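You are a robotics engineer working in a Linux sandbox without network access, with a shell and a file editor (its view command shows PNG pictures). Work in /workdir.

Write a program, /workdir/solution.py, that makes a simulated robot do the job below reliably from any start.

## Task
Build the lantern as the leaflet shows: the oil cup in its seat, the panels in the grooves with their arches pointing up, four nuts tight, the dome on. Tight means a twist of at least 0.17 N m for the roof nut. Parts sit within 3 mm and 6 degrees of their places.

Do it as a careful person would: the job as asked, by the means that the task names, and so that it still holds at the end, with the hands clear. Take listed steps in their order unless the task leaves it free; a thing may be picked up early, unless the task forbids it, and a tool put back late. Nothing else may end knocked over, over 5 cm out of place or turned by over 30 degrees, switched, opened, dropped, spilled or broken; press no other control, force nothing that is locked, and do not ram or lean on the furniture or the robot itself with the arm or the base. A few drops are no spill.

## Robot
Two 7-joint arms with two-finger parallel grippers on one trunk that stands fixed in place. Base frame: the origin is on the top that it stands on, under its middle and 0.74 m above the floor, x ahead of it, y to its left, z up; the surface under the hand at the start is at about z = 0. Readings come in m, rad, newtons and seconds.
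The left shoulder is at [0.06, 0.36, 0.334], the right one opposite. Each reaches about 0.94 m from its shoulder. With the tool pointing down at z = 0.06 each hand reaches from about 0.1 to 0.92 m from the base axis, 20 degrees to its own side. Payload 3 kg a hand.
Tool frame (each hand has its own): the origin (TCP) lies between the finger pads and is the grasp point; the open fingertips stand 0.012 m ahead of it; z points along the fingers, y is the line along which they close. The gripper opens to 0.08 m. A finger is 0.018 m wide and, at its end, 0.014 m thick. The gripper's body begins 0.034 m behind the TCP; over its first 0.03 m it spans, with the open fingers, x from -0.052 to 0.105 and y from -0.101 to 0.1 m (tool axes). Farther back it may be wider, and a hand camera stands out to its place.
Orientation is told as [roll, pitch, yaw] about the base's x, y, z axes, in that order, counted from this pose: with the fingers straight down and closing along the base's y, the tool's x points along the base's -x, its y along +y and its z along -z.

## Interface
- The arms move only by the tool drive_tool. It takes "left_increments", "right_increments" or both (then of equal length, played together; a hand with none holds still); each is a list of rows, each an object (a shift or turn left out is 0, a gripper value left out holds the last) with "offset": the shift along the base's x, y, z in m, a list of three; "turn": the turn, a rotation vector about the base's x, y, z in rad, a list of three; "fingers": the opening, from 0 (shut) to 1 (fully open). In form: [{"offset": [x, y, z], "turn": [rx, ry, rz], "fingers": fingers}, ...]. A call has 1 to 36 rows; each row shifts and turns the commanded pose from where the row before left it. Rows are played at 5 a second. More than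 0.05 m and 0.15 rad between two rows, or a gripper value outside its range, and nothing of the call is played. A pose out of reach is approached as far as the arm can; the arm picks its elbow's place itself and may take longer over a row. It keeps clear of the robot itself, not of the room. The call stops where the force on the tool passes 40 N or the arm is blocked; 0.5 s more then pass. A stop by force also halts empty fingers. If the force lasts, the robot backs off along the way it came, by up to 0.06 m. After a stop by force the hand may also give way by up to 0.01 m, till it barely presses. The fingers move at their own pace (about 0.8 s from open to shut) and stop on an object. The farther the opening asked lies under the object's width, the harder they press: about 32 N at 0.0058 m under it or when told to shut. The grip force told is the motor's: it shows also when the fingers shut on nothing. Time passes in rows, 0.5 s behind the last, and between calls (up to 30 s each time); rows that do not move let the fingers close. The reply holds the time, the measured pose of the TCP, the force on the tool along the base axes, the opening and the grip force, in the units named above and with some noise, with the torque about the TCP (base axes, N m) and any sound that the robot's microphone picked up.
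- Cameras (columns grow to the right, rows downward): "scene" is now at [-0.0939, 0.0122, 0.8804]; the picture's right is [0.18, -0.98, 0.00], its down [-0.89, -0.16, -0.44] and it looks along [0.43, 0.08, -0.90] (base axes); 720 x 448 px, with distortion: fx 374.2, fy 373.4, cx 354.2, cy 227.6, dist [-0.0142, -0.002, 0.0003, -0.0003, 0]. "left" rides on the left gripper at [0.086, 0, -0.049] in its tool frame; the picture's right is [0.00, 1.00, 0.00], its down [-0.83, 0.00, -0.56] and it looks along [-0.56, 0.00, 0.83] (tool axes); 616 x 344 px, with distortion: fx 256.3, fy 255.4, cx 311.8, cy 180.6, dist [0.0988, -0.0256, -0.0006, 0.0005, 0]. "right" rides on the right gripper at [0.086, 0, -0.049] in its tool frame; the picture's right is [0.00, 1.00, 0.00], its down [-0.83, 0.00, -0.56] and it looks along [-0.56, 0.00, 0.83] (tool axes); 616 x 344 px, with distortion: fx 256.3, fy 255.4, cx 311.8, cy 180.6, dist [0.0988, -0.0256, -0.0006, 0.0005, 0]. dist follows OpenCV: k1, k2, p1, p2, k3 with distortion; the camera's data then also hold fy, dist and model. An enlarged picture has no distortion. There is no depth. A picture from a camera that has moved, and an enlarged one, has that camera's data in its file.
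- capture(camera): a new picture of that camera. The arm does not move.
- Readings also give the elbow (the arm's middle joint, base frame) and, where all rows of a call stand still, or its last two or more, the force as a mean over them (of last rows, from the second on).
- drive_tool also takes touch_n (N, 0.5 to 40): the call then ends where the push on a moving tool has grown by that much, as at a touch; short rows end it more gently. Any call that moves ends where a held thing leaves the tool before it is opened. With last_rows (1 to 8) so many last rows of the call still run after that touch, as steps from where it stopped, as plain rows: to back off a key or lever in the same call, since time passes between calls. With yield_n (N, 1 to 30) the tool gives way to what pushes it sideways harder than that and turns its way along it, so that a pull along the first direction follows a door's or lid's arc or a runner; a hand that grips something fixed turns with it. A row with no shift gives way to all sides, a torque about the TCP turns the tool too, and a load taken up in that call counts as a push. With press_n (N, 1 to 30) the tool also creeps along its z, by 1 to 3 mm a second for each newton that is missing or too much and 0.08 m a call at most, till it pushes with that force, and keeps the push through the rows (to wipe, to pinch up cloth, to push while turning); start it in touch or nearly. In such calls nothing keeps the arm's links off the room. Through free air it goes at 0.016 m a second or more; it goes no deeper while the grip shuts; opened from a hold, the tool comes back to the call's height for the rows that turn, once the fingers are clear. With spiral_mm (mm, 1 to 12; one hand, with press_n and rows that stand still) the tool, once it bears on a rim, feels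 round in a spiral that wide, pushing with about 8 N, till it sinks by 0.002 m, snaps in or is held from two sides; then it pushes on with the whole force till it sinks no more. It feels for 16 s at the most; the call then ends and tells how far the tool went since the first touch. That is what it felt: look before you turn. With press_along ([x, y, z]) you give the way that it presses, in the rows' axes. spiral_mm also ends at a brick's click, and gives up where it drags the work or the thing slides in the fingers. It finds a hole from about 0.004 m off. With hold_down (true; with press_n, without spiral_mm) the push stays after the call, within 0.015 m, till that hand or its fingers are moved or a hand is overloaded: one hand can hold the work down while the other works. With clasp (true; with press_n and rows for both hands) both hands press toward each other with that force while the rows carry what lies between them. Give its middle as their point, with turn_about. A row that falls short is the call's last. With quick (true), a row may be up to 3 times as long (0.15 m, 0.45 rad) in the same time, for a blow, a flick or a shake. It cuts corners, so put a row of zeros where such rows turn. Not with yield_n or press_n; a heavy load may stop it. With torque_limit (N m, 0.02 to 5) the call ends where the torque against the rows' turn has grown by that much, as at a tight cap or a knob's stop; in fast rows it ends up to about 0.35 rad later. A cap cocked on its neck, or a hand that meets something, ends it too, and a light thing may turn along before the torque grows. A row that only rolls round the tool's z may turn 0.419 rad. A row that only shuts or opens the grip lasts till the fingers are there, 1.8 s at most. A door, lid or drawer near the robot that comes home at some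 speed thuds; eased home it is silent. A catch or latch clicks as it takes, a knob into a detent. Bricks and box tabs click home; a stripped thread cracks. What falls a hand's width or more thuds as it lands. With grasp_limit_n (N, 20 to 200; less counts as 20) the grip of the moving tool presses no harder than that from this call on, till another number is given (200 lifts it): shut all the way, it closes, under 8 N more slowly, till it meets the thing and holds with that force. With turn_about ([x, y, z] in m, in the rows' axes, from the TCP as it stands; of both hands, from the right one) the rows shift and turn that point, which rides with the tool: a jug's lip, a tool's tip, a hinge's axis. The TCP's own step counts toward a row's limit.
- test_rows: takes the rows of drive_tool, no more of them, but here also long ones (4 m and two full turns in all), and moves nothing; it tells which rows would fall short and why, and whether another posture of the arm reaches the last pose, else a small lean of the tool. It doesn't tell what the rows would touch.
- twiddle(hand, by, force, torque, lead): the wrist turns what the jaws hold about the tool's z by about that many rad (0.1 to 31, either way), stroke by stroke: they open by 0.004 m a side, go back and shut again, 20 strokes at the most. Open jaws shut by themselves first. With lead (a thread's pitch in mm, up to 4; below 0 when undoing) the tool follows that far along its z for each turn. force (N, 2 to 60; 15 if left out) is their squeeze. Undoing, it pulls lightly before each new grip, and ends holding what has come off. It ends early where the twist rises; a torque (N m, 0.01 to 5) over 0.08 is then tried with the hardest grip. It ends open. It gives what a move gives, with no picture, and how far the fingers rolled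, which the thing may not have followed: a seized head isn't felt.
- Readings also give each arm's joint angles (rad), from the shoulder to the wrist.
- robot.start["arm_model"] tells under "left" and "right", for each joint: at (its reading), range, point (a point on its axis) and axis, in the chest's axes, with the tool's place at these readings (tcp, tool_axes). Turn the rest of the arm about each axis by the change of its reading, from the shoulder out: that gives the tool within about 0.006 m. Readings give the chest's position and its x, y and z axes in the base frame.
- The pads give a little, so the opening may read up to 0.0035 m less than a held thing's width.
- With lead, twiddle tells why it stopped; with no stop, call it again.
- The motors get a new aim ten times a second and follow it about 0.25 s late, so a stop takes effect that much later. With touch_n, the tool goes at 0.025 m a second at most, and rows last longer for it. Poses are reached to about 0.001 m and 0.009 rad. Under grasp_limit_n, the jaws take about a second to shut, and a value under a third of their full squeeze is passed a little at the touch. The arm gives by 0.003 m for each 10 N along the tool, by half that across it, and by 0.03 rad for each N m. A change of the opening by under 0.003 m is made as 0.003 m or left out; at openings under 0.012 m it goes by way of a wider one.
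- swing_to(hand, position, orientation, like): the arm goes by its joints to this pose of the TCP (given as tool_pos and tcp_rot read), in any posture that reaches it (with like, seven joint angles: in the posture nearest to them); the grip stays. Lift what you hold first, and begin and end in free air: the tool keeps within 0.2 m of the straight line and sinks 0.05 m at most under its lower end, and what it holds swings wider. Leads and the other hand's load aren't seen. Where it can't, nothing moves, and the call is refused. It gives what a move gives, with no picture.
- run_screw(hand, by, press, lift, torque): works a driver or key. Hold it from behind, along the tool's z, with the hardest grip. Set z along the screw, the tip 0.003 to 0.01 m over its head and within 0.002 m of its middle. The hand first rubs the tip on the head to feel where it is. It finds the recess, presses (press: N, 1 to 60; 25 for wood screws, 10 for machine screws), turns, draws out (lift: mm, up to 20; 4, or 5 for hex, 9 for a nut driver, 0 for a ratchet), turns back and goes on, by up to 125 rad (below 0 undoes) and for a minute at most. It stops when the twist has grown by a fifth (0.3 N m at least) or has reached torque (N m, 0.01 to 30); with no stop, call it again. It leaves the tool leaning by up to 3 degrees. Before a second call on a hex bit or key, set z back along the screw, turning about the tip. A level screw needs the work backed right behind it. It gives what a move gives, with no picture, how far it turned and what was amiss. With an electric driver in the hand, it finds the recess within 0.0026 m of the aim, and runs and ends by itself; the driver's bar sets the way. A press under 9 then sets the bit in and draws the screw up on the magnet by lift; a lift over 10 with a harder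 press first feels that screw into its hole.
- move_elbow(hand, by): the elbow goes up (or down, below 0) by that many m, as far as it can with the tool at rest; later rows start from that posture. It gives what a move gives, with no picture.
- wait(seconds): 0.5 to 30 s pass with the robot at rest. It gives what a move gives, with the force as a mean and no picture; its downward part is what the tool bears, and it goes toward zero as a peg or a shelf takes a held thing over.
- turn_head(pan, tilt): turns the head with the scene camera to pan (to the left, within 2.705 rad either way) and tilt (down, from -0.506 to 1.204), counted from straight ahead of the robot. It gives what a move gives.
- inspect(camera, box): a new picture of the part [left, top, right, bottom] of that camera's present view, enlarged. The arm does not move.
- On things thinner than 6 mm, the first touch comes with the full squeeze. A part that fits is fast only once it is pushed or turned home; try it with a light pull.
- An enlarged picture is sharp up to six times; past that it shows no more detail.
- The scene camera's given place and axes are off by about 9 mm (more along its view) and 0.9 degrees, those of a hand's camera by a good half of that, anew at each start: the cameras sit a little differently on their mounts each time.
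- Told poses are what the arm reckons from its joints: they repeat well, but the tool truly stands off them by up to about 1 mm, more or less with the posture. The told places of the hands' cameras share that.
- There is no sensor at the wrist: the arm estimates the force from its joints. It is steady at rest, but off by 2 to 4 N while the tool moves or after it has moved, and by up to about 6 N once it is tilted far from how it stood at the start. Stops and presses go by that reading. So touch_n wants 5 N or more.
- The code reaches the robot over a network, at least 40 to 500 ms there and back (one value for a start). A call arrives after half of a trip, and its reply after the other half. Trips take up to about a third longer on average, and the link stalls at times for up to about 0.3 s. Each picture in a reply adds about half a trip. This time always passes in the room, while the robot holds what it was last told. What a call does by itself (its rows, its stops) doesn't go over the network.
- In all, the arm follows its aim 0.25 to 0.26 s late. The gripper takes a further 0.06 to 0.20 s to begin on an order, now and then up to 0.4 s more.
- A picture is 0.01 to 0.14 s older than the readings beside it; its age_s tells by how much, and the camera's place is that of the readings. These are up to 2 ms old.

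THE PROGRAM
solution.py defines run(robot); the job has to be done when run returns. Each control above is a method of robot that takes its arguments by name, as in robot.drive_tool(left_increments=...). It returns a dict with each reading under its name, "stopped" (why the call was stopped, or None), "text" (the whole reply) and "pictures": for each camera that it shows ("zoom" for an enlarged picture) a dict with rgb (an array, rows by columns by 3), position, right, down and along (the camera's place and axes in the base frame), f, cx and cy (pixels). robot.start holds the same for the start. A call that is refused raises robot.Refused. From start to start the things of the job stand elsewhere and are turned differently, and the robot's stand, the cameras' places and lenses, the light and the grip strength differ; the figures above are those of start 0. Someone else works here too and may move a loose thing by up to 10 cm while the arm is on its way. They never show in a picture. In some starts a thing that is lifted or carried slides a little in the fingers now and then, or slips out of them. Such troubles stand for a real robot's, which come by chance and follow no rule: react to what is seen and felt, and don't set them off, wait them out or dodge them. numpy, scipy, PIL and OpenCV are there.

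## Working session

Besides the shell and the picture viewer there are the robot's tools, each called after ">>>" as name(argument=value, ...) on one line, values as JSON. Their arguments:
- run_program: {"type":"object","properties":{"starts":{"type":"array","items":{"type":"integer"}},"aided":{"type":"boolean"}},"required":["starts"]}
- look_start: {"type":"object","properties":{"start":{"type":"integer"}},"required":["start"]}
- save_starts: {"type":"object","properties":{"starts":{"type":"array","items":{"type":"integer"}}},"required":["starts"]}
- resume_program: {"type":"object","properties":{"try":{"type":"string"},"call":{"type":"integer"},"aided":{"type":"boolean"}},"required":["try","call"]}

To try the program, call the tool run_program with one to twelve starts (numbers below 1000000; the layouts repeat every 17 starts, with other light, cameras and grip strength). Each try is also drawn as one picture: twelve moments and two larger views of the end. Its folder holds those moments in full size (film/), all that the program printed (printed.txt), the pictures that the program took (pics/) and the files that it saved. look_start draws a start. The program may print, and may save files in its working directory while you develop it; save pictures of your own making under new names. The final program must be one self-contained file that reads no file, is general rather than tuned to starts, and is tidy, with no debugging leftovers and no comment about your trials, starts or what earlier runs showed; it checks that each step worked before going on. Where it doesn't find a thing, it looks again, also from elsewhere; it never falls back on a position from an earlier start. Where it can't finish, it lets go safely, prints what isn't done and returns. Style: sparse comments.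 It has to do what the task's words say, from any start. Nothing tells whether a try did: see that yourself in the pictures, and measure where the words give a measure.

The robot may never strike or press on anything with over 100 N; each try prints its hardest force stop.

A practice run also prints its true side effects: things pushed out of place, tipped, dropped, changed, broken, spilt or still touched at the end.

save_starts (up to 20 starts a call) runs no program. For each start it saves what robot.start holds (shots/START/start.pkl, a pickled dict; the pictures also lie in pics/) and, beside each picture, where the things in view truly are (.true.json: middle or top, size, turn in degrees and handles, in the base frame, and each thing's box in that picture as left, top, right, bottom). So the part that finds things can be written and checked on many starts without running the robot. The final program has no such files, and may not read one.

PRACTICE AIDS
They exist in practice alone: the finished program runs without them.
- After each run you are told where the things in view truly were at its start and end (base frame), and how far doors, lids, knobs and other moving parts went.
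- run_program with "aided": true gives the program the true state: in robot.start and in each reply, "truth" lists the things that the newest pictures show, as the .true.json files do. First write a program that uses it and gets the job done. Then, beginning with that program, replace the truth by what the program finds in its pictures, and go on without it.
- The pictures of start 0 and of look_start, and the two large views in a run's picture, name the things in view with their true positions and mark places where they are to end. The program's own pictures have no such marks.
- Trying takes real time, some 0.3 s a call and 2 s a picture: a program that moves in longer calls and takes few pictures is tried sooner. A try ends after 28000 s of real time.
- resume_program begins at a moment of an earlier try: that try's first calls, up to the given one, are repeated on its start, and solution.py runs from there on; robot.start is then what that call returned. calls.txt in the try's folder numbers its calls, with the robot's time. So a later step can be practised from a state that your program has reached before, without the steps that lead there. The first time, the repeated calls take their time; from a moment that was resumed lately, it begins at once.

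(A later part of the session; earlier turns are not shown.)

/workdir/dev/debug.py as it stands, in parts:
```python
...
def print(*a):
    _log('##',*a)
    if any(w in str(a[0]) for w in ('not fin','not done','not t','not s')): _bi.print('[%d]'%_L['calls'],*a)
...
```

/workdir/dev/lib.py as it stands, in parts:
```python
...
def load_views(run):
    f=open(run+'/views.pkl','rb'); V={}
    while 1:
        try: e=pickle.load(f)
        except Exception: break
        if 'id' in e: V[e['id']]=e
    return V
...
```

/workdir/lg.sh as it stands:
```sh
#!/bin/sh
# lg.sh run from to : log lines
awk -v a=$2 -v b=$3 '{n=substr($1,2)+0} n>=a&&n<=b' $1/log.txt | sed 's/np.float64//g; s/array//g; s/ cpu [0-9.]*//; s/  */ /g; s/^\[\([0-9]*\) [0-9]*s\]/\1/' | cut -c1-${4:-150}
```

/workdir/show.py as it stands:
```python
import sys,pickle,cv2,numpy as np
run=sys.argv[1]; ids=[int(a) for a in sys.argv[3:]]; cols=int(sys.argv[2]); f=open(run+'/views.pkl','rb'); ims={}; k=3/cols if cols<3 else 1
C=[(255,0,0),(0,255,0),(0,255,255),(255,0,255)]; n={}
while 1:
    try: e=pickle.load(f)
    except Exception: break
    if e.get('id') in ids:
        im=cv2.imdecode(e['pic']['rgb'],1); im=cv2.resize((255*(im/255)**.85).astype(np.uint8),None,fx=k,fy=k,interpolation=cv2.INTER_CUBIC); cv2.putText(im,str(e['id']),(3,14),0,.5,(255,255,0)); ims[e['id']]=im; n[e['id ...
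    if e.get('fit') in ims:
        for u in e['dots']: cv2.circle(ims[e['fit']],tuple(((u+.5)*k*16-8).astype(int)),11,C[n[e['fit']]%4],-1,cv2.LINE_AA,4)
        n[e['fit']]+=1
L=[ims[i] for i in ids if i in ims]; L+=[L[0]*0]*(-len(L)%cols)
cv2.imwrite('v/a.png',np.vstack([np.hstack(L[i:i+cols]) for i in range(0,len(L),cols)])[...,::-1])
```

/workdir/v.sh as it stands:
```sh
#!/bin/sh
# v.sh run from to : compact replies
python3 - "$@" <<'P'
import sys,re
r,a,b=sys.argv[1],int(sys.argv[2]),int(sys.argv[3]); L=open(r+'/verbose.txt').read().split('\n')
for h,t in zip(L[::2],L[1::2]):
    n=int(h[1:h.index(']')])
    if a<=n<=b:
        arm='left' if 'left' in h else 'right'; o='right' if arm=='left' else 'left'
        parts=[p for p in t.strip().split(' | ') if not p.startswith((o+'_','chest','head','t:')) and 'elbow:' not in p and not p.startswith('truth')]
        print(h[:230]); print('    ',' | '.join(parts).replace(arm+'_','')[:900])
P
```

```bash
cd /workdir && ./sum.sh runs/041_start{64,68,69,70,71,72,73,74} | cut -c1-1800
```

```text
== runs/041_start64
44:lay_down nut | 47:!the nut is not where it was | 50:seek nut | 69:lay_down nut | 79:!stopped in row 2 (right hand): the held thing left the tool | 84:seek nut | 104:lay_down nut | 104:fetch nut | 124:seek nut | 182:lay_down nut | 256:!the post is not in its place in the post rack | 259:seek post | 377:!the hand met something on its way down to the post | 402:post -4.0 | 412:!the post has its grooves on other sides than was planned for | 428:HEARD swing_to thud | 428:!stopped (right hand): the held thing left the tool | 432:seek post | 470:post 8.8 | felt -2.8 | 471:post -2.8 | 479:!the post has its grooves on other sides than was planned for | 511:!the post is not in its place in the post rack | 514:seek post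 | 566:post 6.9 | felt -4.5 | 567:post -4.5 | 576:!the post has its grooves on other sides than was planned for | 601:post 9.0 | felt -4. | 602:post -4.0 | 610:!the post rack is not where it was | 622:!the post rack is not where it was | 634:!the post rack is not where it was | 646:!the post rack is not where it was | 658:!the post rack is not where it was | 670:!the post rack is not where it was | 682:!the post rack is not where it was | 694:!the post rack is not where it was | 706:!the post rack is not where it was | 718:!the post rack is not where it was | 730:!the post rack is not where it was | 742:!the post rack is not where it was | 742:not finished: too many troubles in one step | 746:not done: a post is not in its place | 746:not done: a panel is not in its place | 746:not done: a roof is not in its place | 746:not done: a nut is not in its place | 746:not done: a dome is not in its place | 746:END cpu 266.884352506
== runs/041_start68
64:lay_down nut | 84:lay_down nut | 84:fetch nut | 104:seek nut | 142:lay_down nut | 187:!the cup is not where it was | 190:seek cup | 276:post 9.1 | felt -0.6 | 439:not t panels [array([0.85, 0.54, 0.84]), array([0.79, 0.9 , 0.83]), array([0.88, 0.79, 0.9 | T5 | T1 | T4 | T1 | T5 | T1 | T4 | T1 | 692:END cpu 136.672585099
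== runs/041_start69
37:drag | 50:lay_down nut | 63:!stopped in row 2 (right hand): the held thing left the tool | 68:seek nut | 86:lay_down nut | 150:!the nut is not where it was | 153:seek nut | 193:lay_down nut | 280:post 10.9 | felt 0. | 355:post 9.5 | felt -0.8 | 495:not t panels [array([0.89]), array([0.87, 0.95, 0.89]), array([0.93, 0.82, 0.97]), array([ | 529:!stopped in row 4 (left hand): the held thing left the tool | 534:seek nut | T5 | T1 | 613:!the nut has slipped in the fingers | 618:seek nut | T5 | T1 | T4 | T1 | T4 | T1 | 815:END cpu 208.324650129
== runs/041_start70
43:lay_down nut | 43:fetch nut | 66:seek nut | 146:lay_down nut | 407:not t panels [array([0.75, 0.84, 0.87]), array([0.9 , 0.82, 0.86]), array([0.9 , 0.9 , 0.8 | T4 | T1 | T5 | T1 | T4 | T1 | 588:!stopped in row 4 (left hand): the held thing left the tool | 593:seek nut | T5 | T1 | 690:END cpu 126.825017258
== runs/041_start71
24:lay_down nut | 45:lay_down nut | 98:REFUSED swing_to | 381:not t panels [array([0.78, 0.84, 0.83]), array([0.91, 0.79, 0.87]), array([0.9 , 0.87, 0.9 | T5 | T1 | T4 | T3 | T5 | T2 | T5 | T1 | 650:END cpu 99.345717359
== runs/041_start72
43:lay_down nut | 85:lay_down nut | 163:!stopped (left hand): the held thing left the tool | 168:seek cup | 205:cup 3.9 | felt -3. | 206:cup -3.0 | 419:not t panels [array([0.88, 0.82, 0.79]), array([0.81, 0.88, 0.8 ]), array([0.85, 0.79, 0.7 | T4 | T1 | T4 | T1 | T5 | T1 | T4 | T2 | 677:END cpu 118.821676645
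== runs/041_start73
43:lay_down nut | 65:lay_down nut | 88:lay_down nut | 109:lay_down nut | 420:not t panels [array([0.91, 0.85, 0.7 ]), array([0.88, 0.85, 0.86]), array([0.84, 0.88, 0.8 | T4 | T1 | T4 | T1 | T4 | T1 | T4 | T1 | 667:END cpu 108.220732762
== runs/041_start74
38:lay_down nut | 57:lay_down nut | 57:fetch nut | 80:seek nut | 98:lay_down nut | 98:fetch nut | 119:seek nut | 137:lay_down nut | 180:lay_down nut | 305:STOP drive_tool stopped in row 1 (left hand): the force on the tool passed its limit at 40 | 305:!stopped in row 1 (left hand): the force on the tool passed its limit at 40 N (the reading | 320:post 11.2 | felt 9.1 | 321:post 9.1 | 510:not t panels [array([0.83, 0.94, 0.84]), array([0.88, 0.9 , 0.85]), array([0.94, 0.9 , 0.9 | 554:nut 8.8 | T5 | T4 | T5 | T4 | T6 | T4 | 751:nut 7.0 | T6 | T4 | 816:dome 2.1 | 825:END cpu 136.572971763
```

```bash
cd /workdir && ./lg.sh runs/041_start64 235 420 | cut -c1-190 | grep -v "merit" | head -120
```

```text
238 insert right cup 
239 fit v239 cup* 0.65 mv [-0. 0.1 -0.2] [-0. 0. 0.] err [-1. -1.1 0.3] 0.0 tilt 0.2/0
239 fit v239 cup* 0.66 mv [-0. 0.2 2.8] [-0. 0. 0.] err [-1. -1.1 0.3] 0.0 tilt 0.2/0
239 fit v239 cup* 0.23 mv [-0.3 0.2 -2.3] [-0. 0. 0.] err [ -1.3 -1.1 -12.8] 0.0 tilt 0.2/0
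239 fit v239 cup* 0.63 mv [-0.1 -0.1 0. ] [-0. 0. 0.] err [-1. -1.4 0.5] 0.0 tilt 0.2/0
239 fit v239 base 0.87 mv [ 0.3 -4.2 -0. ] [ 0. 0. -0.] err [-0. -1.5 0. ] -0.3 tilt 0.0/0
241 fit v241 cup* 0.70 mv [ 0. 0.1 -0.1] [ 0. 0. -0.] err [-0.2 -1.2 -0.6] 0.0 tilt 0.3/0
241 fit v241 cup* 0.70 mv [0. 0.1 2.9] [ 0. 0. -0.] err [-0.2 -1.2 -0.6] 0.0 tilt 0.3/0
241 fit v241 cup* 0.23 mv [-0.1 -0.1 -2.3] [ 0. 0. -0.] err [ -0.4 -1.4 -13.8] 0.0 tilt 0.3/0
241 fit v241 cup* 0.69 mv [0. 0. 0.] [ 0. 0. -0.] err [-0.3 -1.3 -0.5] 0.0 tilt 0.3/0
241 fit v241 base 0.74 mv [-0.1 0.6 0. ] [0. 0. 0.] err [-0.1 -1. 0. ] -0.3 tilt 0.0/0
242 fit v242 cup* 0.68 mv [ 0. 0.2 -0.1] [ 0. 0. -0.] err [-0.2 -1. -0.7] 0.0 tilt 0.3/0
242 fit v242 base 0.45 mv [-0.1 0.1 0. ] [ 0. 0. -0.] err [-0.2 -0.9 0. ] -0.3 tilt 0.0/0
246 ## cup left [-0.2 -0.1 -0.3] [3.3 1.7 2.1]
246 release right cup base 
250 fit v250 base 0.75 mv [-0.2 -0.9 0. ] [0. 0. 0.] err [-0.5 -1.8 0. ] -0.3 tilt 0.0/0
250 fit v250 cup 0.64 mv [-0.1 -0. 0. ] [0. 0. 0.] err [-0.6 -1.8 0. ] 0.0 tilt 0.0/0
250 fit v250 cup 0.67 mv [-0.1 0.1 -7.4] [0. 0. 0.] err [-0.6 -1.7 -0.4] 0.0 tilt 0.0/0
250 choose ('post', 0.56, 'right', ([ 0.62, 0.96, 1. , 1.27, -0.79, 1.32, -0.05]), 'pinch 0 tilt 0')
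250 approach post 
254 fit v254 post rack 0.55 mv [2.5 8.6 0. ] [0. 0. 1.4] 
256 fit v256 post 0.31 mv [0. 0.3 0. ] [ 0.1 -1. -2.8] err [ 0.8 -12.1 0.5] 177.1 tilt 1.0/12
256 ## trouble: the post is not in its place in the post rack
256 recover post
259 seek post
278 fit v273 post rack 0.39 mv [0.9 0.7 0. ] [ 0. 0. -0.] 
278 fit v273 post rack 0.44 mv [-0.2 2.2 0. ] [ 0. 0. -0.1] 
278 fit v275 post rack 0.32 mv [-0.8 1.2 0. ] [ 0. 0. -0.] 
278 fit v275 post rack 0.33 mv [0.2 1.1 0. ] [ 0. 0. -0.4] 
278 candidates (([0.29, 0.55, 0.01]), [273, 275, 278])
288 fit v281 base 0.80 mv [-0.9 4.4 0. ] [0. 0. 0.] err [-1.4 2.6 0. ] -0.3 tilt 0.0/0
288 fit v281 base 0.82 mv [-0.1 0.3 0. ] [0. 0. 0.1] err [-1.4 2.9 0. ] -0.1 tilt 0.0/0
288 fit v281 post rack 0.26 mv [-0.5 -0.1 0. ] [ 0. 0. -0.] 
288 fit v281 post rack 0.34 mv [ 3. -14.1 0. ] [ 0. 0. -1.5] 
288 fit v285 post rack 0.46 mv [1.4 1.6 0. ] [ 0. 0. -0.] 
288 fit v285 post rack 0.47 mv [-0. 0.5 0. ] [ 0. 0. -0.1] 
288 fit v281 nut 0.33 mv [-0.3 0.1 0. ] [ 0. 0. -0.] err [ 0.5 -0.1 -0.3] 0.0 tilt 0.0/0
288 fit v281 nut 0.82 mv [-1.8 3.3 0. ] [0. 0. 0.] err [-1.3 3.2 -0.3] 0.0 tilt 0.0/0
288 fit v281 nut 0.31 mv [-0.2 -0.2 0. ] [0. 0. 0.] err [ 0.8 -0.9 -0.3] 0.0 tilt 0.0/0
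288 fit v281 nut 0.79 mv [-4. 4.9 0. ] [0. 0. 0.] err [-3.3 4. -0.3] 0.0 tilt 0.0/0
288 candidates (([0.3 , 0.35, 0.09]), [281, 285, 288])
323 fit v319 base 0.43 mv [ 1.1 -1.2 0. ] [0. 0. 0.] err [ 0.6 -3. 0. ] -0.3 tilt 0.0/0
323 fit v319 base 0.80 mv [2. 3.2 0. ] [0. 0. 0.] err [2.6 0.2 0. ] -0.2 tilt 0.0/0
323 fit v321 base 0.79 mv [-2.1 -1.5 -0. ] [ 0. 0. -0.] err [ 0.5 -1.3 0. ] -0.2 tilt 0.0/0
323 fit v321 base 0.80 mv [-0. -0. 0.] [ 0. 0. -0.] err [ 0.5 -1.3 0. ] -0.3 tilt 0.0/0
323 fit v323 base 0.35 mv [-1.2 -2. -0. ] [ 0. 0. -0.] err [ 1.5 -1.8 0. ] -0.2 tilt 0.0/0
323 fit v323 base 0.84 mv [-3.3 1.9 0. ] [ 0. 0. -0.1] err [-1.8 0.2 0. ] -0.3 tilt 0.0/0
323 fit v323 nut 0.36 mv [-0.6 -0.5 0. ] [0. 0. 0.] err [-3.9 3.5 -0.3] 0.0 tilt 0.0/0
323 fit v323 nut 0.75 mv [ 0.7 -3. 0. ] [0. 0. 0.] err [-3.2 0.5 -0.3] 0.0 tilt 0.0/0
323 candidates (([0.39, 0.24, 0.01]), [319, 321, 323])
332 fit v327 post rack 0.37 mv [1.1 1.1 0. ] [ 0. 0. -0.] 
332 fit v327 post rack 0.39 mv [-0.3 2.1 0. ] [ 0. 0. -0.1] 
332 candidates (([0.26, 0.54, 0.01]), [327, 330, 332])
340 fit v335 post rack 0.35 mv [1. 0.8 0. ] [ 0. 0. -0.] 
340 fit v335 post rack 0.42 mv [-0.3 1.8 0. ] [ 0. 0. -0.2] 
340 candidates (([0.26, 0.55, 0.01]), [335, 338, 340])
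350 fit v343 base 0.80 mv [-0.4 2.6 -0. ] [0. 0. 0.] err [-2.2 2.8 0. ] -0.3 tilt 0.0/0
350 fit v343 base 0.80 mv [-0. 0.2 0. ] [0. 0. 0.2] err [-2.2 2.9 0. ] -0.2 tilt 0.0/0
350 fit v343 post rack 0.27 mv [-0.9 -0.1 0. ] [ 0. 0. -0.] 
350 fit v343 post rack 0.34 mv [ 3.3 -13.3 0. ] [ 0. 0. -1.7] 
350 fit v347 post rack 0.44 mv [1.4 1. 0. ] [ 0. 0. -0.] 
350 fit v347 post rack 0.48 mv [-0.2 1.5 0. ] [ 0. 0. -0.] 
350 fit v343 nut 0.76 mv [-0.7 0.1 0. ] [ 0. 0. -0.] err [-2. 3.3 -0.3] 0.0 tilt 0.0/0
350 fit v343 nut 0.78 mv [-0.3 0.1 0. ] [0. 0. 0.] err [-2.3 3.3 -0.3] 0.0 tilt 0.0/0
350 fit v343 nut 0.59 mv [-0.1 0.2 0. ] [0. 0. 0.] err [-3.3 0.7 -0.3] 0.0 tilt 0.0/0
350 fit v343 nut 0.81 mv [-1.2 3.9 0. ] [0. 0. 0.] err [-4.5 4.7 -0.3] 0.0 tilt 0.0/0
350 candidates (([0.3 , 0.35, 0.09]), [343, 347, 350])
358 fit v354 base 0.79 mv [ 3.4 0.6 -0. ] [0. 0. 0.] err [1.6 0.7 0. ] -0.3 tilt 0.0/0
358 fit v354 base 0.79 mv [0. 0. 0.] [ 0. 0. -0.] err [1.7 0.7 0. ] -0.4 tilt 0.0/0
358 fit v356 base 0.44 mv [ 0.4 0.1 -0. ] [0. 0. 0.] err [-1.4 0.3 0. ] -0.3 tilt 0.0/0
358 fit v356 base 0.82 mv [ 3. -1.8 0. ] [ 0. 0. -0.1] err [ 1.6 -1.5 0. ] -0.4 tilt 0.0/0
358 fit v358 base 0.79 mv [-3.4 -0. -0. ] [ 0. 0. -0.] err [-1.8 -1.6 0. ] -0.4 tilt 0.0/0
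358 fit v358 base 0.80 mv [-0. 0. -0.] [0. 0. 0.1] err [-1.8 -1.5 0. ] -0.3 tilt 0.0/0
358 fit v358 nut 0.31 mv [-0.1 -0.6 0. ] [0. 0. 0.] err [-4.6 4.1 -0.3] 0.0 tilt 0.0/0
358 fit v358 nut 0.81 mv [ 1.3 -5.4 0. ] [0. 0. 0.] err [-3.4 -1.3 -0.3] 0.0 tilt 0.0/0
358 candidates (([0.36, 0.18, 0. ]), [354, 356, 358])
369 fit v366 base 0.75 mv [-1.6 2.7 -0. ] [ 0. 0. -0.] err [-0. 1.1 0. ] -0.4 tilt 0.0/0
369 fit v366 base 0.82 mv [-0.7 0.9 -0. ] [0. 0. 0.5] err [-0.7 2. 0. ] 0.1 tilt 0.0/0
369 fit v366 post rack 0.33 mv [-0.3 0.2 0. ] [ 0. 0. -0.] 
369 fit v366 post rack 0.41 mv [-0.6 8.5 0. ] [ 0. 0. -0.2] 
369 fit v369 post rack 0.37 mv [1.2 0.9 0. ] [ 0. 0. -0.] 
369 fit v369 post rack 0.41 mv [-0.3 2.4 0. ] [ 0. 0. -0.1] 
369 fit v366 nut 0.69 mv [-0.7 -0.2 0. ] [ 0. 0. -0.] err [-0.8 1.6 -0.3] 0.0 tilt 0.0/0
369 fit v366 nut 0.85 mv [-1.5 1.3 0. ] [0. 0. 0.] err [-2.2 2.9 -0.3] 0.0 tilt 0.0/0
369 candidates (([0.29, 0.42, 0. ]), [362, 366, 369])
369 choose ('post', 1.58, 'right', ([ 0.68, 0.86, 0.78, 1.36, -0.55, 0.98, -0.21]), 'pinch 0 tilt 12')
369 approach post 
373 fit v373 post 0.37 mv [-9. 1.5 0. ] [0. 0. 3.8] err [-9.7 0.6 -5. ] 95.9 tilt 12.2/12
375 fit v375 post 0.36 mv [ 0.4 -1.1 0. ] [-0. 0. -0.3] err [-9.2 -0.5 -5. ] 95.7 tilt 12.2/12
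375 take post 
377 ## trouble: the hand met something on its way down to the post
377 recover post
380 choose ('post', 1.83, 'right', ([ 0.77, 1.01, 0.89, 1.08, -0.72, 1.36, -3.37]), 'pinch 0 tilt 1')
380 approach post 
384 fit v384 post 0.35 mv [ 8.4 -1. 0. ] [-0. -0. -5.5] err [ 0.3 -1.4 -5. ] 90.1 tilt 12.2/12
386 fit v386 post 0.31 mv [-0.1 -3.7 -0. ] [-0. -0. 0.8] err [ 0.1 -5.1 -5. ] 90.9 tilt 12.2/12
386 take post 
394 insert right post 
395 fit v395 post* 0.21 mv [-1.2 -1.7 0. ] [-1.1 0.7 0. ] err [ 1.4 3.3 -7. ] 90.0 tilt 1.1/0
395 fit v395 post* 0.16 mv [-0. 0. -2.5] [-0. -0. 0.] err [ 1.8 4. -12.5] 90.0 tilt 0.1/0
395 fit v395 post* 0.19 mv [-0.6 -0. 0. ] [-0.1 0.2 -0. ] err [ 1.4 4.1 -12.5] 90.0 tilt 0.1/0
395 fit v395 post* 0.14 mv [-0. 0. 2.4] [-0. -0. 0.] err [ 1.8 4. -15.6] 90.0 tilt 0.1/0
395 fit v395 post* 0.19 mv [-0.8 -0.3 0. ] [-0.3 0.3 -0. ] err [ 1.3 4. -15.6] 90.0 tilt 0.3/0
395 fit v395 post* 0.41 mv [-2.5 -4. 0. ] [-0. -0. 0.] err [-0.7 -0. -7. ] 90.0 tilt 0.1/0
395 fit v395 post* 0.41 mv [ 0.1 -0. 0. ] [-0. -0.1 -0. ] err [-0.7 -0. -7. ] 90.0 tilt 0.2/0
395 fit v395 base 0.82 mv [-2.2 0.1 0. ] [0. 0. 0.] err [-0.6 -1.4 0. ] -0.4 tilt 0.0/0
397 fit v397 post* 0.40 mv [-0.1 0. 0. ] [ 0. 0. -0.] err [-0.1 -0.5 -6. ] 90.4 tilt 0.0/0
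397 fit v397 post* 0.39 mv [-0. -0. 3.] [ 0. 0. -0.] err [ 0. -0.5 -6. ] 90.4 tilt 0.0/0
397 fit v397 post* 0.40 mv [-0.1 0. 0. ] [ 0. 0. -0.] err [-0.1 -0.5 -6. ] 90.4 tilt 0.0/0
397 fit v397 post* 0.30 mv [-0. -0. 3.5] [ 0. 0. -0.] err [ 0. -0.5 -13.5] 90.4 tilt 0.0/0
397 fit v397 post* 0.31 mv [-0.2 -0. 0. ] [-0. 0.1 -0. ] err [ -0.1 -0.5 -13.5] 90.4 tilt 0.1/0
397 fit v397 post* 0.40 mv [-0.2 -0.3 0. ] [ 0. 0. -0.] err [-0.2 -0.8 -6. ] 90.4 tilt 0.0/0
397 fit v397 post* 0.41 mv [ 0. 0.3 -0. ] [ 0.2 -0.1 -0. ] err [-0.2 -0.7 -6. ] 90.4 tilt 0.2/0
397 fit v397 base 0.80 mv [ 0.3 0.6 -0. ] [0. 0. 0.1] err [-0.3 -0.8 0. ] -0.3 tilt 0.0/0
398 fit v398 post* 0.39 mv [ 0.2 0.5 -0. ] [ 0.3 -0.1 0. ] err [ 0.1 -0.3 -6. ] 90.4 tilt 0.3/0
398 fit v398 base 0.61 mv [-0. -0.2 0. ] [0. 0. 0.2] err [-0.3 -1.1 0. ] -0.1 tilt 0.0/0
402 ## post left [ 0.2 0.5 -4. ] [3.7 2.9 1. ]
402 release right post base 
406 fit v406 base 0.71 mv [-0.1 -0.1 0. ] [0. 0. 0.1] err [-0.4 -1.1 0. ] -0.0 tilt 0.0/0
406 fit v406 post 0.53 mv [-0. -0. 0.] [ 0. -0.1 0.8] err [-1.1 -0.2 -0.5] 90.8 tilt 0.1/0
```

```bash
cd /workdir && python3 show.py runs/041_start64 2 254 256 610 622; python3 - <<'EOF'
exec(open('/workdir/dev/lib.py').read())
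V=load_views('runs/041_start64'); last=None
for i,e in V.items():
    if i>260: break
    L=[(np.round(np.array(t['centre'])*1000).astype(int).tolist(),t['yaw'],t['tilt']) for t in e['truth'] if t['name'] in('grooved post','post rack')]
    if L and L!=last: print(i,e['arm'],L); last=L
EOF
```

```text
5 left [([283, 500, 64], -85.0, 0), ([287, 448, 64], -85.0, 0), ([291, 396, 64], -85.0, 0), ([295, 344, 64], -85.0, 0)]
128 left [([283, 514, 63], -84.0, 12), ([288, 463, 63], -84.0, 12), ([293, 410, 63], -84.0, 12), ([298, 359, 63], -84.0, 12)]
```

View /workdir/v/a.png

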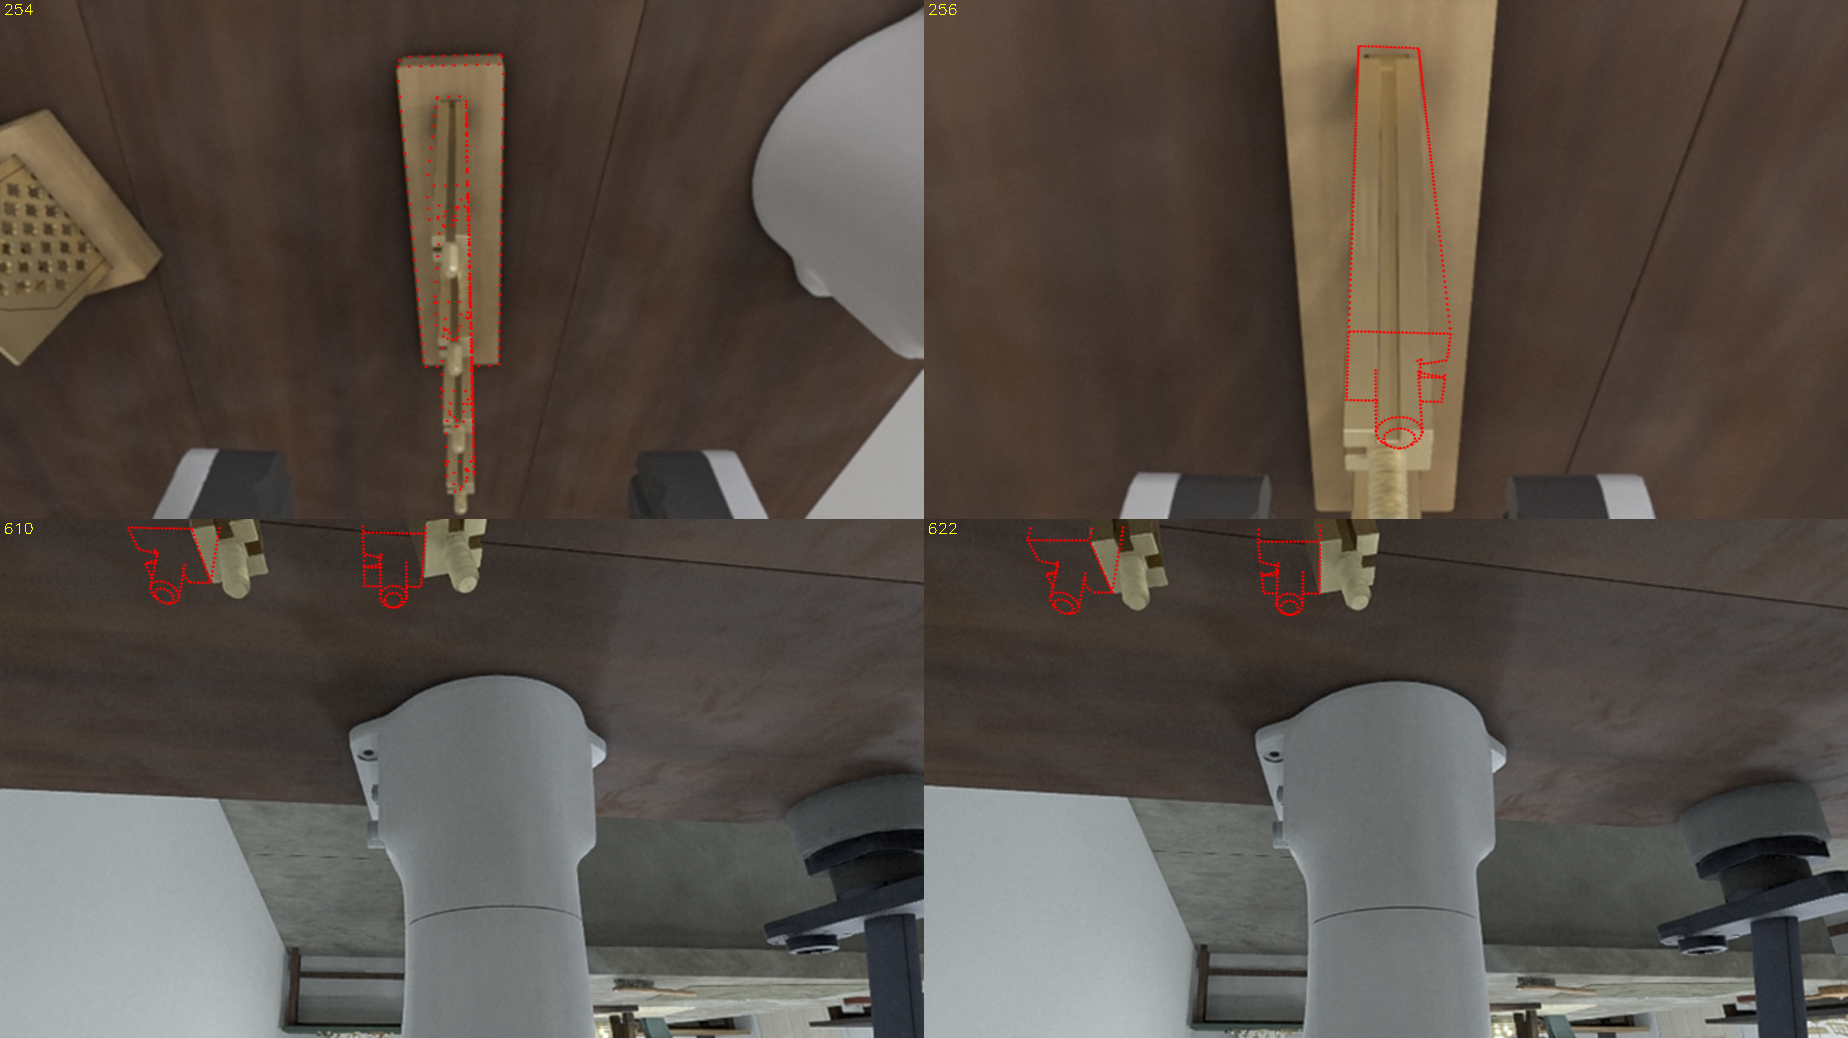

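```bash
cd /workdir && ./lg.sh runs/041_start64 20 130 | cut -c1-170 | grep -v "merit\|fit v" | head -60; python3 - <<'EOF'
exec(open('/workdir/dev/lib.py').read())
V=load_views('runs/041_start64')
print([(i,e['arm'][0],[t['tilt'] for t in e['truth'] if t['name'] in('grooved post',)]) for i,e in V.items() if i<135 and any(t['name']=='grooved post' for t in e['truth'])])
EOF
grep -n "" runs/041_start64/calls.txt | sed -n 1,3p | cut -c1-200
```

```text
20 identify v20 nut 0.59 nut 0.59 nut 0.40 at [ 0.16 -0.06 0.01] err [-3.2 1.4 0.3] 0.0 tilt 93.0/93
23 identify v23 post rack 0.59 post rack 0.42 at [0.29 0.42 0. ] 
23 map_room ((0.74), (0.915), (-0.48), [(([ 0.51, -0.04]), 0)])
23 choose ('post', 0.9, 'right', ([ 0.76, 0.83, 0.73, 1.29, -0.55, 1.23, -0.15]), 'pinch 0 tilt 0')
23 choose ('post', 1.42, 'right', ([ 0.68, 0.98, 0.93, 1.22, -0.75, 1.08, -0.07]), 'pinch 0 tilt 12')
23 choose ('post', 2.34, 'right', ([ 0.83, 0.99, 0.72, 1.15, -0.56, 0.8 , -0.16]), 'pinch 0 tilt 24')
23 choose ('post', 2.8, 'left', ([-0.27, -0.35, -0.14, 2.69, -0.22, 1.41, -0.19]), 'pinch 0 tilt 36')
23 choose ('panel', 0.97, 'left', ([-0.27, 0.23, 0.08, 2.15, -0.03, 0.76, -1.34]), 'pinch 0 tilt 0')
23 choose ('panel', 1.32, 'left', ([-0.13, 0.13, -0.05, 2.29, 0.01, 0.72, -1.35]), 'pinch 0 tilt 0')
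23 choose ('panel', 1.29, 'left', ([-0.2 , 0.03, 0.04, 2.43, -0. , 0.68, -1.33]), 'pinch 0 tilt 0')
23 choose ('panel', 1.83, 'left', ([ 0.15, -0.04, -0.23, 2.5 , -0.3 , 0.77, -1.03]), 'pinch 0 tilt 12')
23 prepare roof
23 choose ('roof', 1.02, 'right', ([ 0.78, 0.13, -0. , 2.65, 0. , 0.36, -0.58]), 'pinch 0 tilt 0')
23 prepare nut
23 make_room nut
23 stand_up nut 
23 choose ('nut', 4.12, 'right', ([ 0.29, 0.63, 0.94, 2.3 , -0.43, 1.41, 0.38]), 'pinch 1 tilt 49')
23 approach nut 
29 take nut 
35 set_down right nut 
40 release right nut 
44 prepare nut
44 make_room nut
44 stand_up nut 
44 choose ('nut', 5.3)
44 lay_down nut 
44 choose ('nut', 3.0, 'right', ([ 0.9 , 0.53, 0.35, 2.06, -0.31, 0.6 , -1.36]), 'pinch 1 tilt 0')
44 approach nut 
47 ## trouble: the nut is not where it was
47 recover 
50 seek nut
69 candidates (([0.28, 0.24, 0.01]), [65, 67, 69])
69 prepare nut
69 make_room nut
69 stand_up nut 
69 choose ('nut', 5.3)
69 lay_down nut 
69 choose ('nut', 4.04, 'right', ([0.91, 0.64, 0.28, 1.86, 0.15, 0.66, 1.46]), 'pinch 1 tilt 15')
69 approach nut 
73 take nut 
79 STOP drive_tool stopped in row 2 (right hand): the held thing left the tool; the commanded pose is now the measured one
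79 ## trouble: stopped in row 2 (right hand): the held thing left the tool; the commanded pose is now the measured one
79 recover 
84 seek nut
104 candidates (([0.28, 0.28, 0.01]), [100, 102, 104])
104 prepare nut
104 make_room nut
104 stand_up nut 
104 choose ('nut', 5.3)
104 lay_down nut 
104 choose ('nut', 5.3)
104 fetch nut 
104 choose ('nut', 3.07, 'right', ([ 0.75, 0.82, 0.54, 1.76, -1.23, 0.53, 1.35]), 'pinch 0 tilt 24')
104 approach nut 
108 take nut 
114 set_down right nut 
118 release right nut 
121 recover 
124 seek nut
[(5, 'l', [0, 0, 0, 0]), (7, 'r', [0, 0, 0, 0]), (8, 'l', [0, 0, 0, 0]), (9, 'l', [0, 0, 0, 0]), (10, 'l', [0, 0, 0, 0]), (11, 'l', [0, 0, 0, 0]), (12, 'l', [0, 0, 0, 0]), (13, 'l', [0, 0, 0, 0]), (14, 'l', [0, 0, 0, 0]), (15, 'r', [0, 0, 0, 0]), (17, 'l', [0, 0, 0, 0]), (18, 'l', [0, 0, 0, 0]), (19, 'l', [0, 0, 0, 0]), (20, 'l', [0, 0, 0, 0]), (22, 'r', [0, 0, 0, 0]), (23, 'r', [0, 0, 0, 0]), (27, 'r', [0, 0, 0, 0]), (29, 'r', [0, 0, 0, 0]), (39, 'r', [0, 0, 0, 0]), (44, 'r', [0, 0, 0, 0]), (47, 'r', [0, 0, 0, 0]), (54, 'l', [0, 0, 0, 0]), (57, 'r', [0, 0, 0, 0]), (60, 'l', [0, 0, 0, 0]), (62, 'r', [0, 0, 0, 0]), (65, 'r', [0, 0, 0, 0]), (67, 'r', [0, 0, 0, 0]), (69, 'r', [0, 0, 0, 0]), (71, 'r', [0, 0, 0, 0]), (73, 'r', [0, 0, 0, 0]), (88, 'l', [0, 0, 0, 0]), (91, 'r', [0, 0, 0, 0]), (94, 'l', [0, 0, 0, 0]), (96, 'r', [0, 0, 0, 0]), (100, 'r', [0, 0, 0, 0]), (102, 'r', [0, 0, 0, 0]), (104, 'r', [0, 0, 0, 0]), (106, 'r', [0, 0, 0, 0]), (108, 'r', [0, 0, 0, 0]), (128, 'l', [12, 12, 12, 12]), (131, 'r', [12, 12, 12, 12]), (134, 'l', [12, 12, 12, 12])]
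1:1 1.2 s drive_tool
2:2 3.1 s swing_to
3:3 5.3 s swing_to
```

```bash
cd /workdir && ./v.sh runs/041_start64 105 122 | cut -c1-330; python3 show.py runs/041_start64 2 104 106 108 128
```

```text
[105] swing_to {'hand': 'right', 'position': [0.279, 0.303, 0.077], 'orientation': [0.0, -0.419, 0.785], 'like': [0.753, 0.818, 0.542, 1.763, -1.234, 0.529, 1.35]} 
     tool_pos: [0.279, 0.3034, 0.077] | tcp_rot: [0.004, -0.421, 0.784] | contact_force: [2.7, 0.6, 0.8] | wrist_torque: [0.08, 0.05, 0.31] | opening: 0.08 | grasp_force: 0.1 | joint angles: [0.777, 0.806, 0.511, 1.766, -1.211, 0.508, 1.344]
[107] drive_tool {'right_increments': '1 rows sum [ -1.58  -1.09 -29.8 ] [-0.23 -0.06 -0.58] [np.float64(0.6)]'} 
     tool_pos: [0.2776, 0.3019, 0.0475] | tcp_rot: [-0.005, -0.415, 0.778] | contact_force: [2.0, -0.2, 1.1] | wrist_torque: [0.1, 0.07, 0.14] | opening: 0.0481 | grasp_force: 0.0 | joint angles: [0.813, 0.86, 0.469, 1.737, -1.253, 0.492, 1.393] | right joints allow a turn about the tool's z of: [0.698, -0.175]
[109] drive_tool {'right_increments': '1 rows sum [-0.22  0.45 -9.32] [ 0.34  0.02 -0.15] []'} 
     tool_pos: [0.2766, 0.3028, 0.0375] | tcp_rot: [0.004, -0.421, 0.775] | contact_force: [0.5, 0.1, 2.8] | wrist_torque: [0.02, 0.15, 0.11] | opening: 0.0481 | grasp_force: 0.0 | joint angles: [0.826, 0.88, 0.452, 1.724, -1.276, 0.473, 1.417] | right joints allow a turn about the tool's z of: [0.698, -0.175]
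[110] drive_tool {'right_increments': '6 rows sum [  0.78  -0.45 -20.38] [-0.23 -0.06 -0.19] []', 'touch_n': 7} 
     tool_pos: [0.2776, 0.302, 0.0171] | tcp_rot: [-0.005, -0.416, 0.771] | contact_force: [2.0, 0.9, 1.4] | wrist_torque: [0.06, 0.21, 0.25] | opening: 0.0481 | grasp_force: 0.0 | joint angles: [0.846, 0.922, 0.428, 1.695, -1.295, 0.469, 1.44] | right joints allow a turn about the tool's z of: [1.745, -0.175]
[111] drive_tool {'right_increments': '1 rows sum [0 0 0] [0. 0. 0.] [0.0]'} 
     tool_pos: [0.2783, 0.3022, 0.0175] | tcp_rot: [-0.005, -0.416, 0.771] | contact_force: [-0.1, -0.1, 0.2] | mean force: [0.56, 0.3, 0.58] | wrist_torque: [0.2, -0.04, 0.24] | opening: 0.0268 | grasp_force: 20.0 | joint angles: [0.846, 0.922, 0.428, 1.695, -1.293, 0.469, 1.436] | right joints allow a turn about the tool's z o
[112] drive_tool {'right_increments': '2 rows sum [0. 0. 4.] [0. 0. 0.] []'} 
     tool_pos: [0.278, 0.3022, 0.0217] | tcp_rot: [-0.005, -0.416, 0.771] | contact_force: [-0.1, -0.8, -2.7] | wrist_torque: [0.39, -0.06, 0.23] | opening: 0.0268 | grasp_force: 20.1 | joint angles: [0.843, 0.913, 0.433, 1.7, -1.286, 0.473, 1.433] | right joints allow a turn about the tool's z of: [1.745, -0.175]
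[113] drive_tool {'right_increments': '4 rows sum [ 0.  0. 16.] [0. 0. 0.] []'} 
     tool_pos: [0.2782, 0.3019, 0.0378] | tcp_rot: [-0.005, -0.416, 0.771] | contact_force: [1.1, -1.1, -0.4] | wrist_torque: [0.24, 0.18, 0.22] | opening: 0.0268 | grasp_force: 20.1 | joint angles: [0.829, 0.878, 0.45, 1.723, -1.26, 0.485, 1.408] | right joints allow a turn about the tool's z of: [0.698, -0.175]
[114] drive_tool {'right_increments': '2 rows sum [ 0.  0. 40.] [0. 0. 0.] []'} 
     tool_pos: [0.2782, 0.3017, 0.0778] | tcp_rot: [-0.004, -0.417, 0.771] | contact_force: [1.9, 2.0, -1.4] | wrist_torque: [-0.06, 0.23, 0.14] | opening: 0.0268 | grasp_force: 20.0 | joint angles: [0.794, 0.794, 0.494, 1.773, -1.196, 0.511, 1.354] | right joints allow a turn about the tool's z of: [1.745, -5.061]
[115] swing_to {'hand': 'right', 'position': [0.403, 0.194, 0.1], 'orientation': [-0.131, -0.438, 0.645], 'like': [0.637, 0.612, 0.399, 1.955, -1.197, 0.507, 1.359]} 
     tool_pos: [0.4024, 0.1938, 0.1006] | tcp_rot: [-0.126, -0.44, 0.641] | contact_force: [-0.6, 3.1, -0.2] | wrist_torque: [-0.16, -0.07, 0.03] | opening: 0.0268 | grasp_force: 19.7 | joint angles: [0.639, 0.611, 0.394, 1.958, -1.196, 0.499, 1.363]
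[116] swing_to {'hand': 'right', 'position': [0.58, 0.12, 0.078], 'orientation': [0.0, -0.419, -0.262], 'like': [0.899, 0.763, -0.131, 1.688, -0.541, 0.556, 1.518]} 
     tool_pos: [0.5791, 0.1194, 0.0769] | tcp_rot: [0.002, -0.414, -0.263] | contact_force: [-0.4, 3.7, 0.1] | wrist_torque: [-0.29, -0.12, -0.04] | opening: 0.0268 | grasp_force: 20.1 | joint angles: [0.888, 0.761, -0.12, 1.689, -0.545, 0.557, 1.52]
[117] drive_tool {'right_increments': '1 rows sum [  0.52   0.7  -29.32] [-0.17 -0.24  0.02] []'} 
     tool_pos: [0.5801, 0.1204, 0.0487] | tcp_rot: [-0.002, -0.426, -0.262] | contact_force: [0.4, 1.4, -0.2] | wrist_torque: [0.04, -0.01, 0.02] | opening: 0.0268 | grasp_force: 20.1 | joint angles: [0.904, 0.826, -0.14, 1.66, -0.564, 0.525, 1.553] | right joints allow a turn about the tool's z of: [1.396, -5.411]
[118] drive_tool {'right_increments': '18 rows sum [ -0.48  -0.3  -35.12] [0.21 0.37 0.06] []', 'touch_n': 5} 
     tool_pos: [0.5801, 0.1211, 0.0175] | tcp_rot: [0.0, -0.419, -0.262] | contact_force: [1.2, 0.1, 0.6] | wrist_torque: [0.04, 0.18, 0.21] | opening: 0.0268 | grasp_force: 20.3 | joint angles: [0.904, 0.895, -0.145, 1.625, -0.562, 0.492, 1.567] | right joints allow a turn about the tool's z of: [1.396, -5.411] | stopped in row
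[119] drive_tool {'right_increments': '1 rows sum [0 0 0] [0. 0. 0.] [np.float64(0.6)]'} 
     tool_pos: [0.5801, 0.121, 0.0174] | tcp_rot: [0.0, -0.419, -0.262] | contact_force: [1.4, 0.5, 0.0] | mean force: [1.43, 0.36, 0.16] | wrist_torque: [0.04, 0.15, 0.2] | opening: 0.0479 | grasp_force: 0.1 | joint angles: [0.904, 0.895, -0.145, 1.625, -0.562, 0.492, 1.567] | right joints allow a turn about the tool's z of: [1
[120] drive_tool {'right_increments': '3 rows sum [ 0.  0. 30.] [0. 0. 0.] []'} 
     tool_pos: [0.5797, 0.1208, 0.0475] | tcp_rot: [0.0, -0.417, -0.262] | contact_force: [1.6, 1.6, -2.4] | wrist_torque: [-0.14, 0.06, -0.01] | opening: 0.0479 | grasp_force: 0.1 | joint angles: [0.901, 0.827, -0.136, 1.66, -0.553, 0.522, 1.545] | right joints allow a turn about the tool's z of: [1.396, -5.411]
[121] drive_tool {'right_increments': '1 rows sum [ 0.  0. 40.] [0. 0. 0.] []'} 
     tool_pos: [0.5802, 0.1203, 0.0865] | tcp_rot: [-0.002, -0.417, -0.26] | contact_force: [2.6, 1.4, -0.3] | wrist_torque: [-0.04, 0.09, -0.02] | opening: 0.0479 | grasp_force: 0.0 | joint angles: [0.894, 0.747, -0.124, 1.689, -0.538, 0.571, 1.508] | right joints allow a turn about the tool's z of: [1.396, -5.411]
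[122] drive_tool {'left_increments': '1 rows sum [0 0 0] [0. 0. 0.] [1.0]'} 
     tool_pos: [0.3315, 0.3601, 0.6134] | tcp_rot: [0.002, -0.002, -0.002] | contact_force: [1.0, 0.0, 0.7] | mean force: [0.76, -0.11, 0.69] | wrist_torque: [0.03, 0.24, 0.08] | opening: 0.08 | grasp_force: 0.0 | joint angles: [0.003, -0.752, -0.002, 2.002, -0.002, 1.888, 0.0] | left joints allow a turn about the tool's z of: [
```

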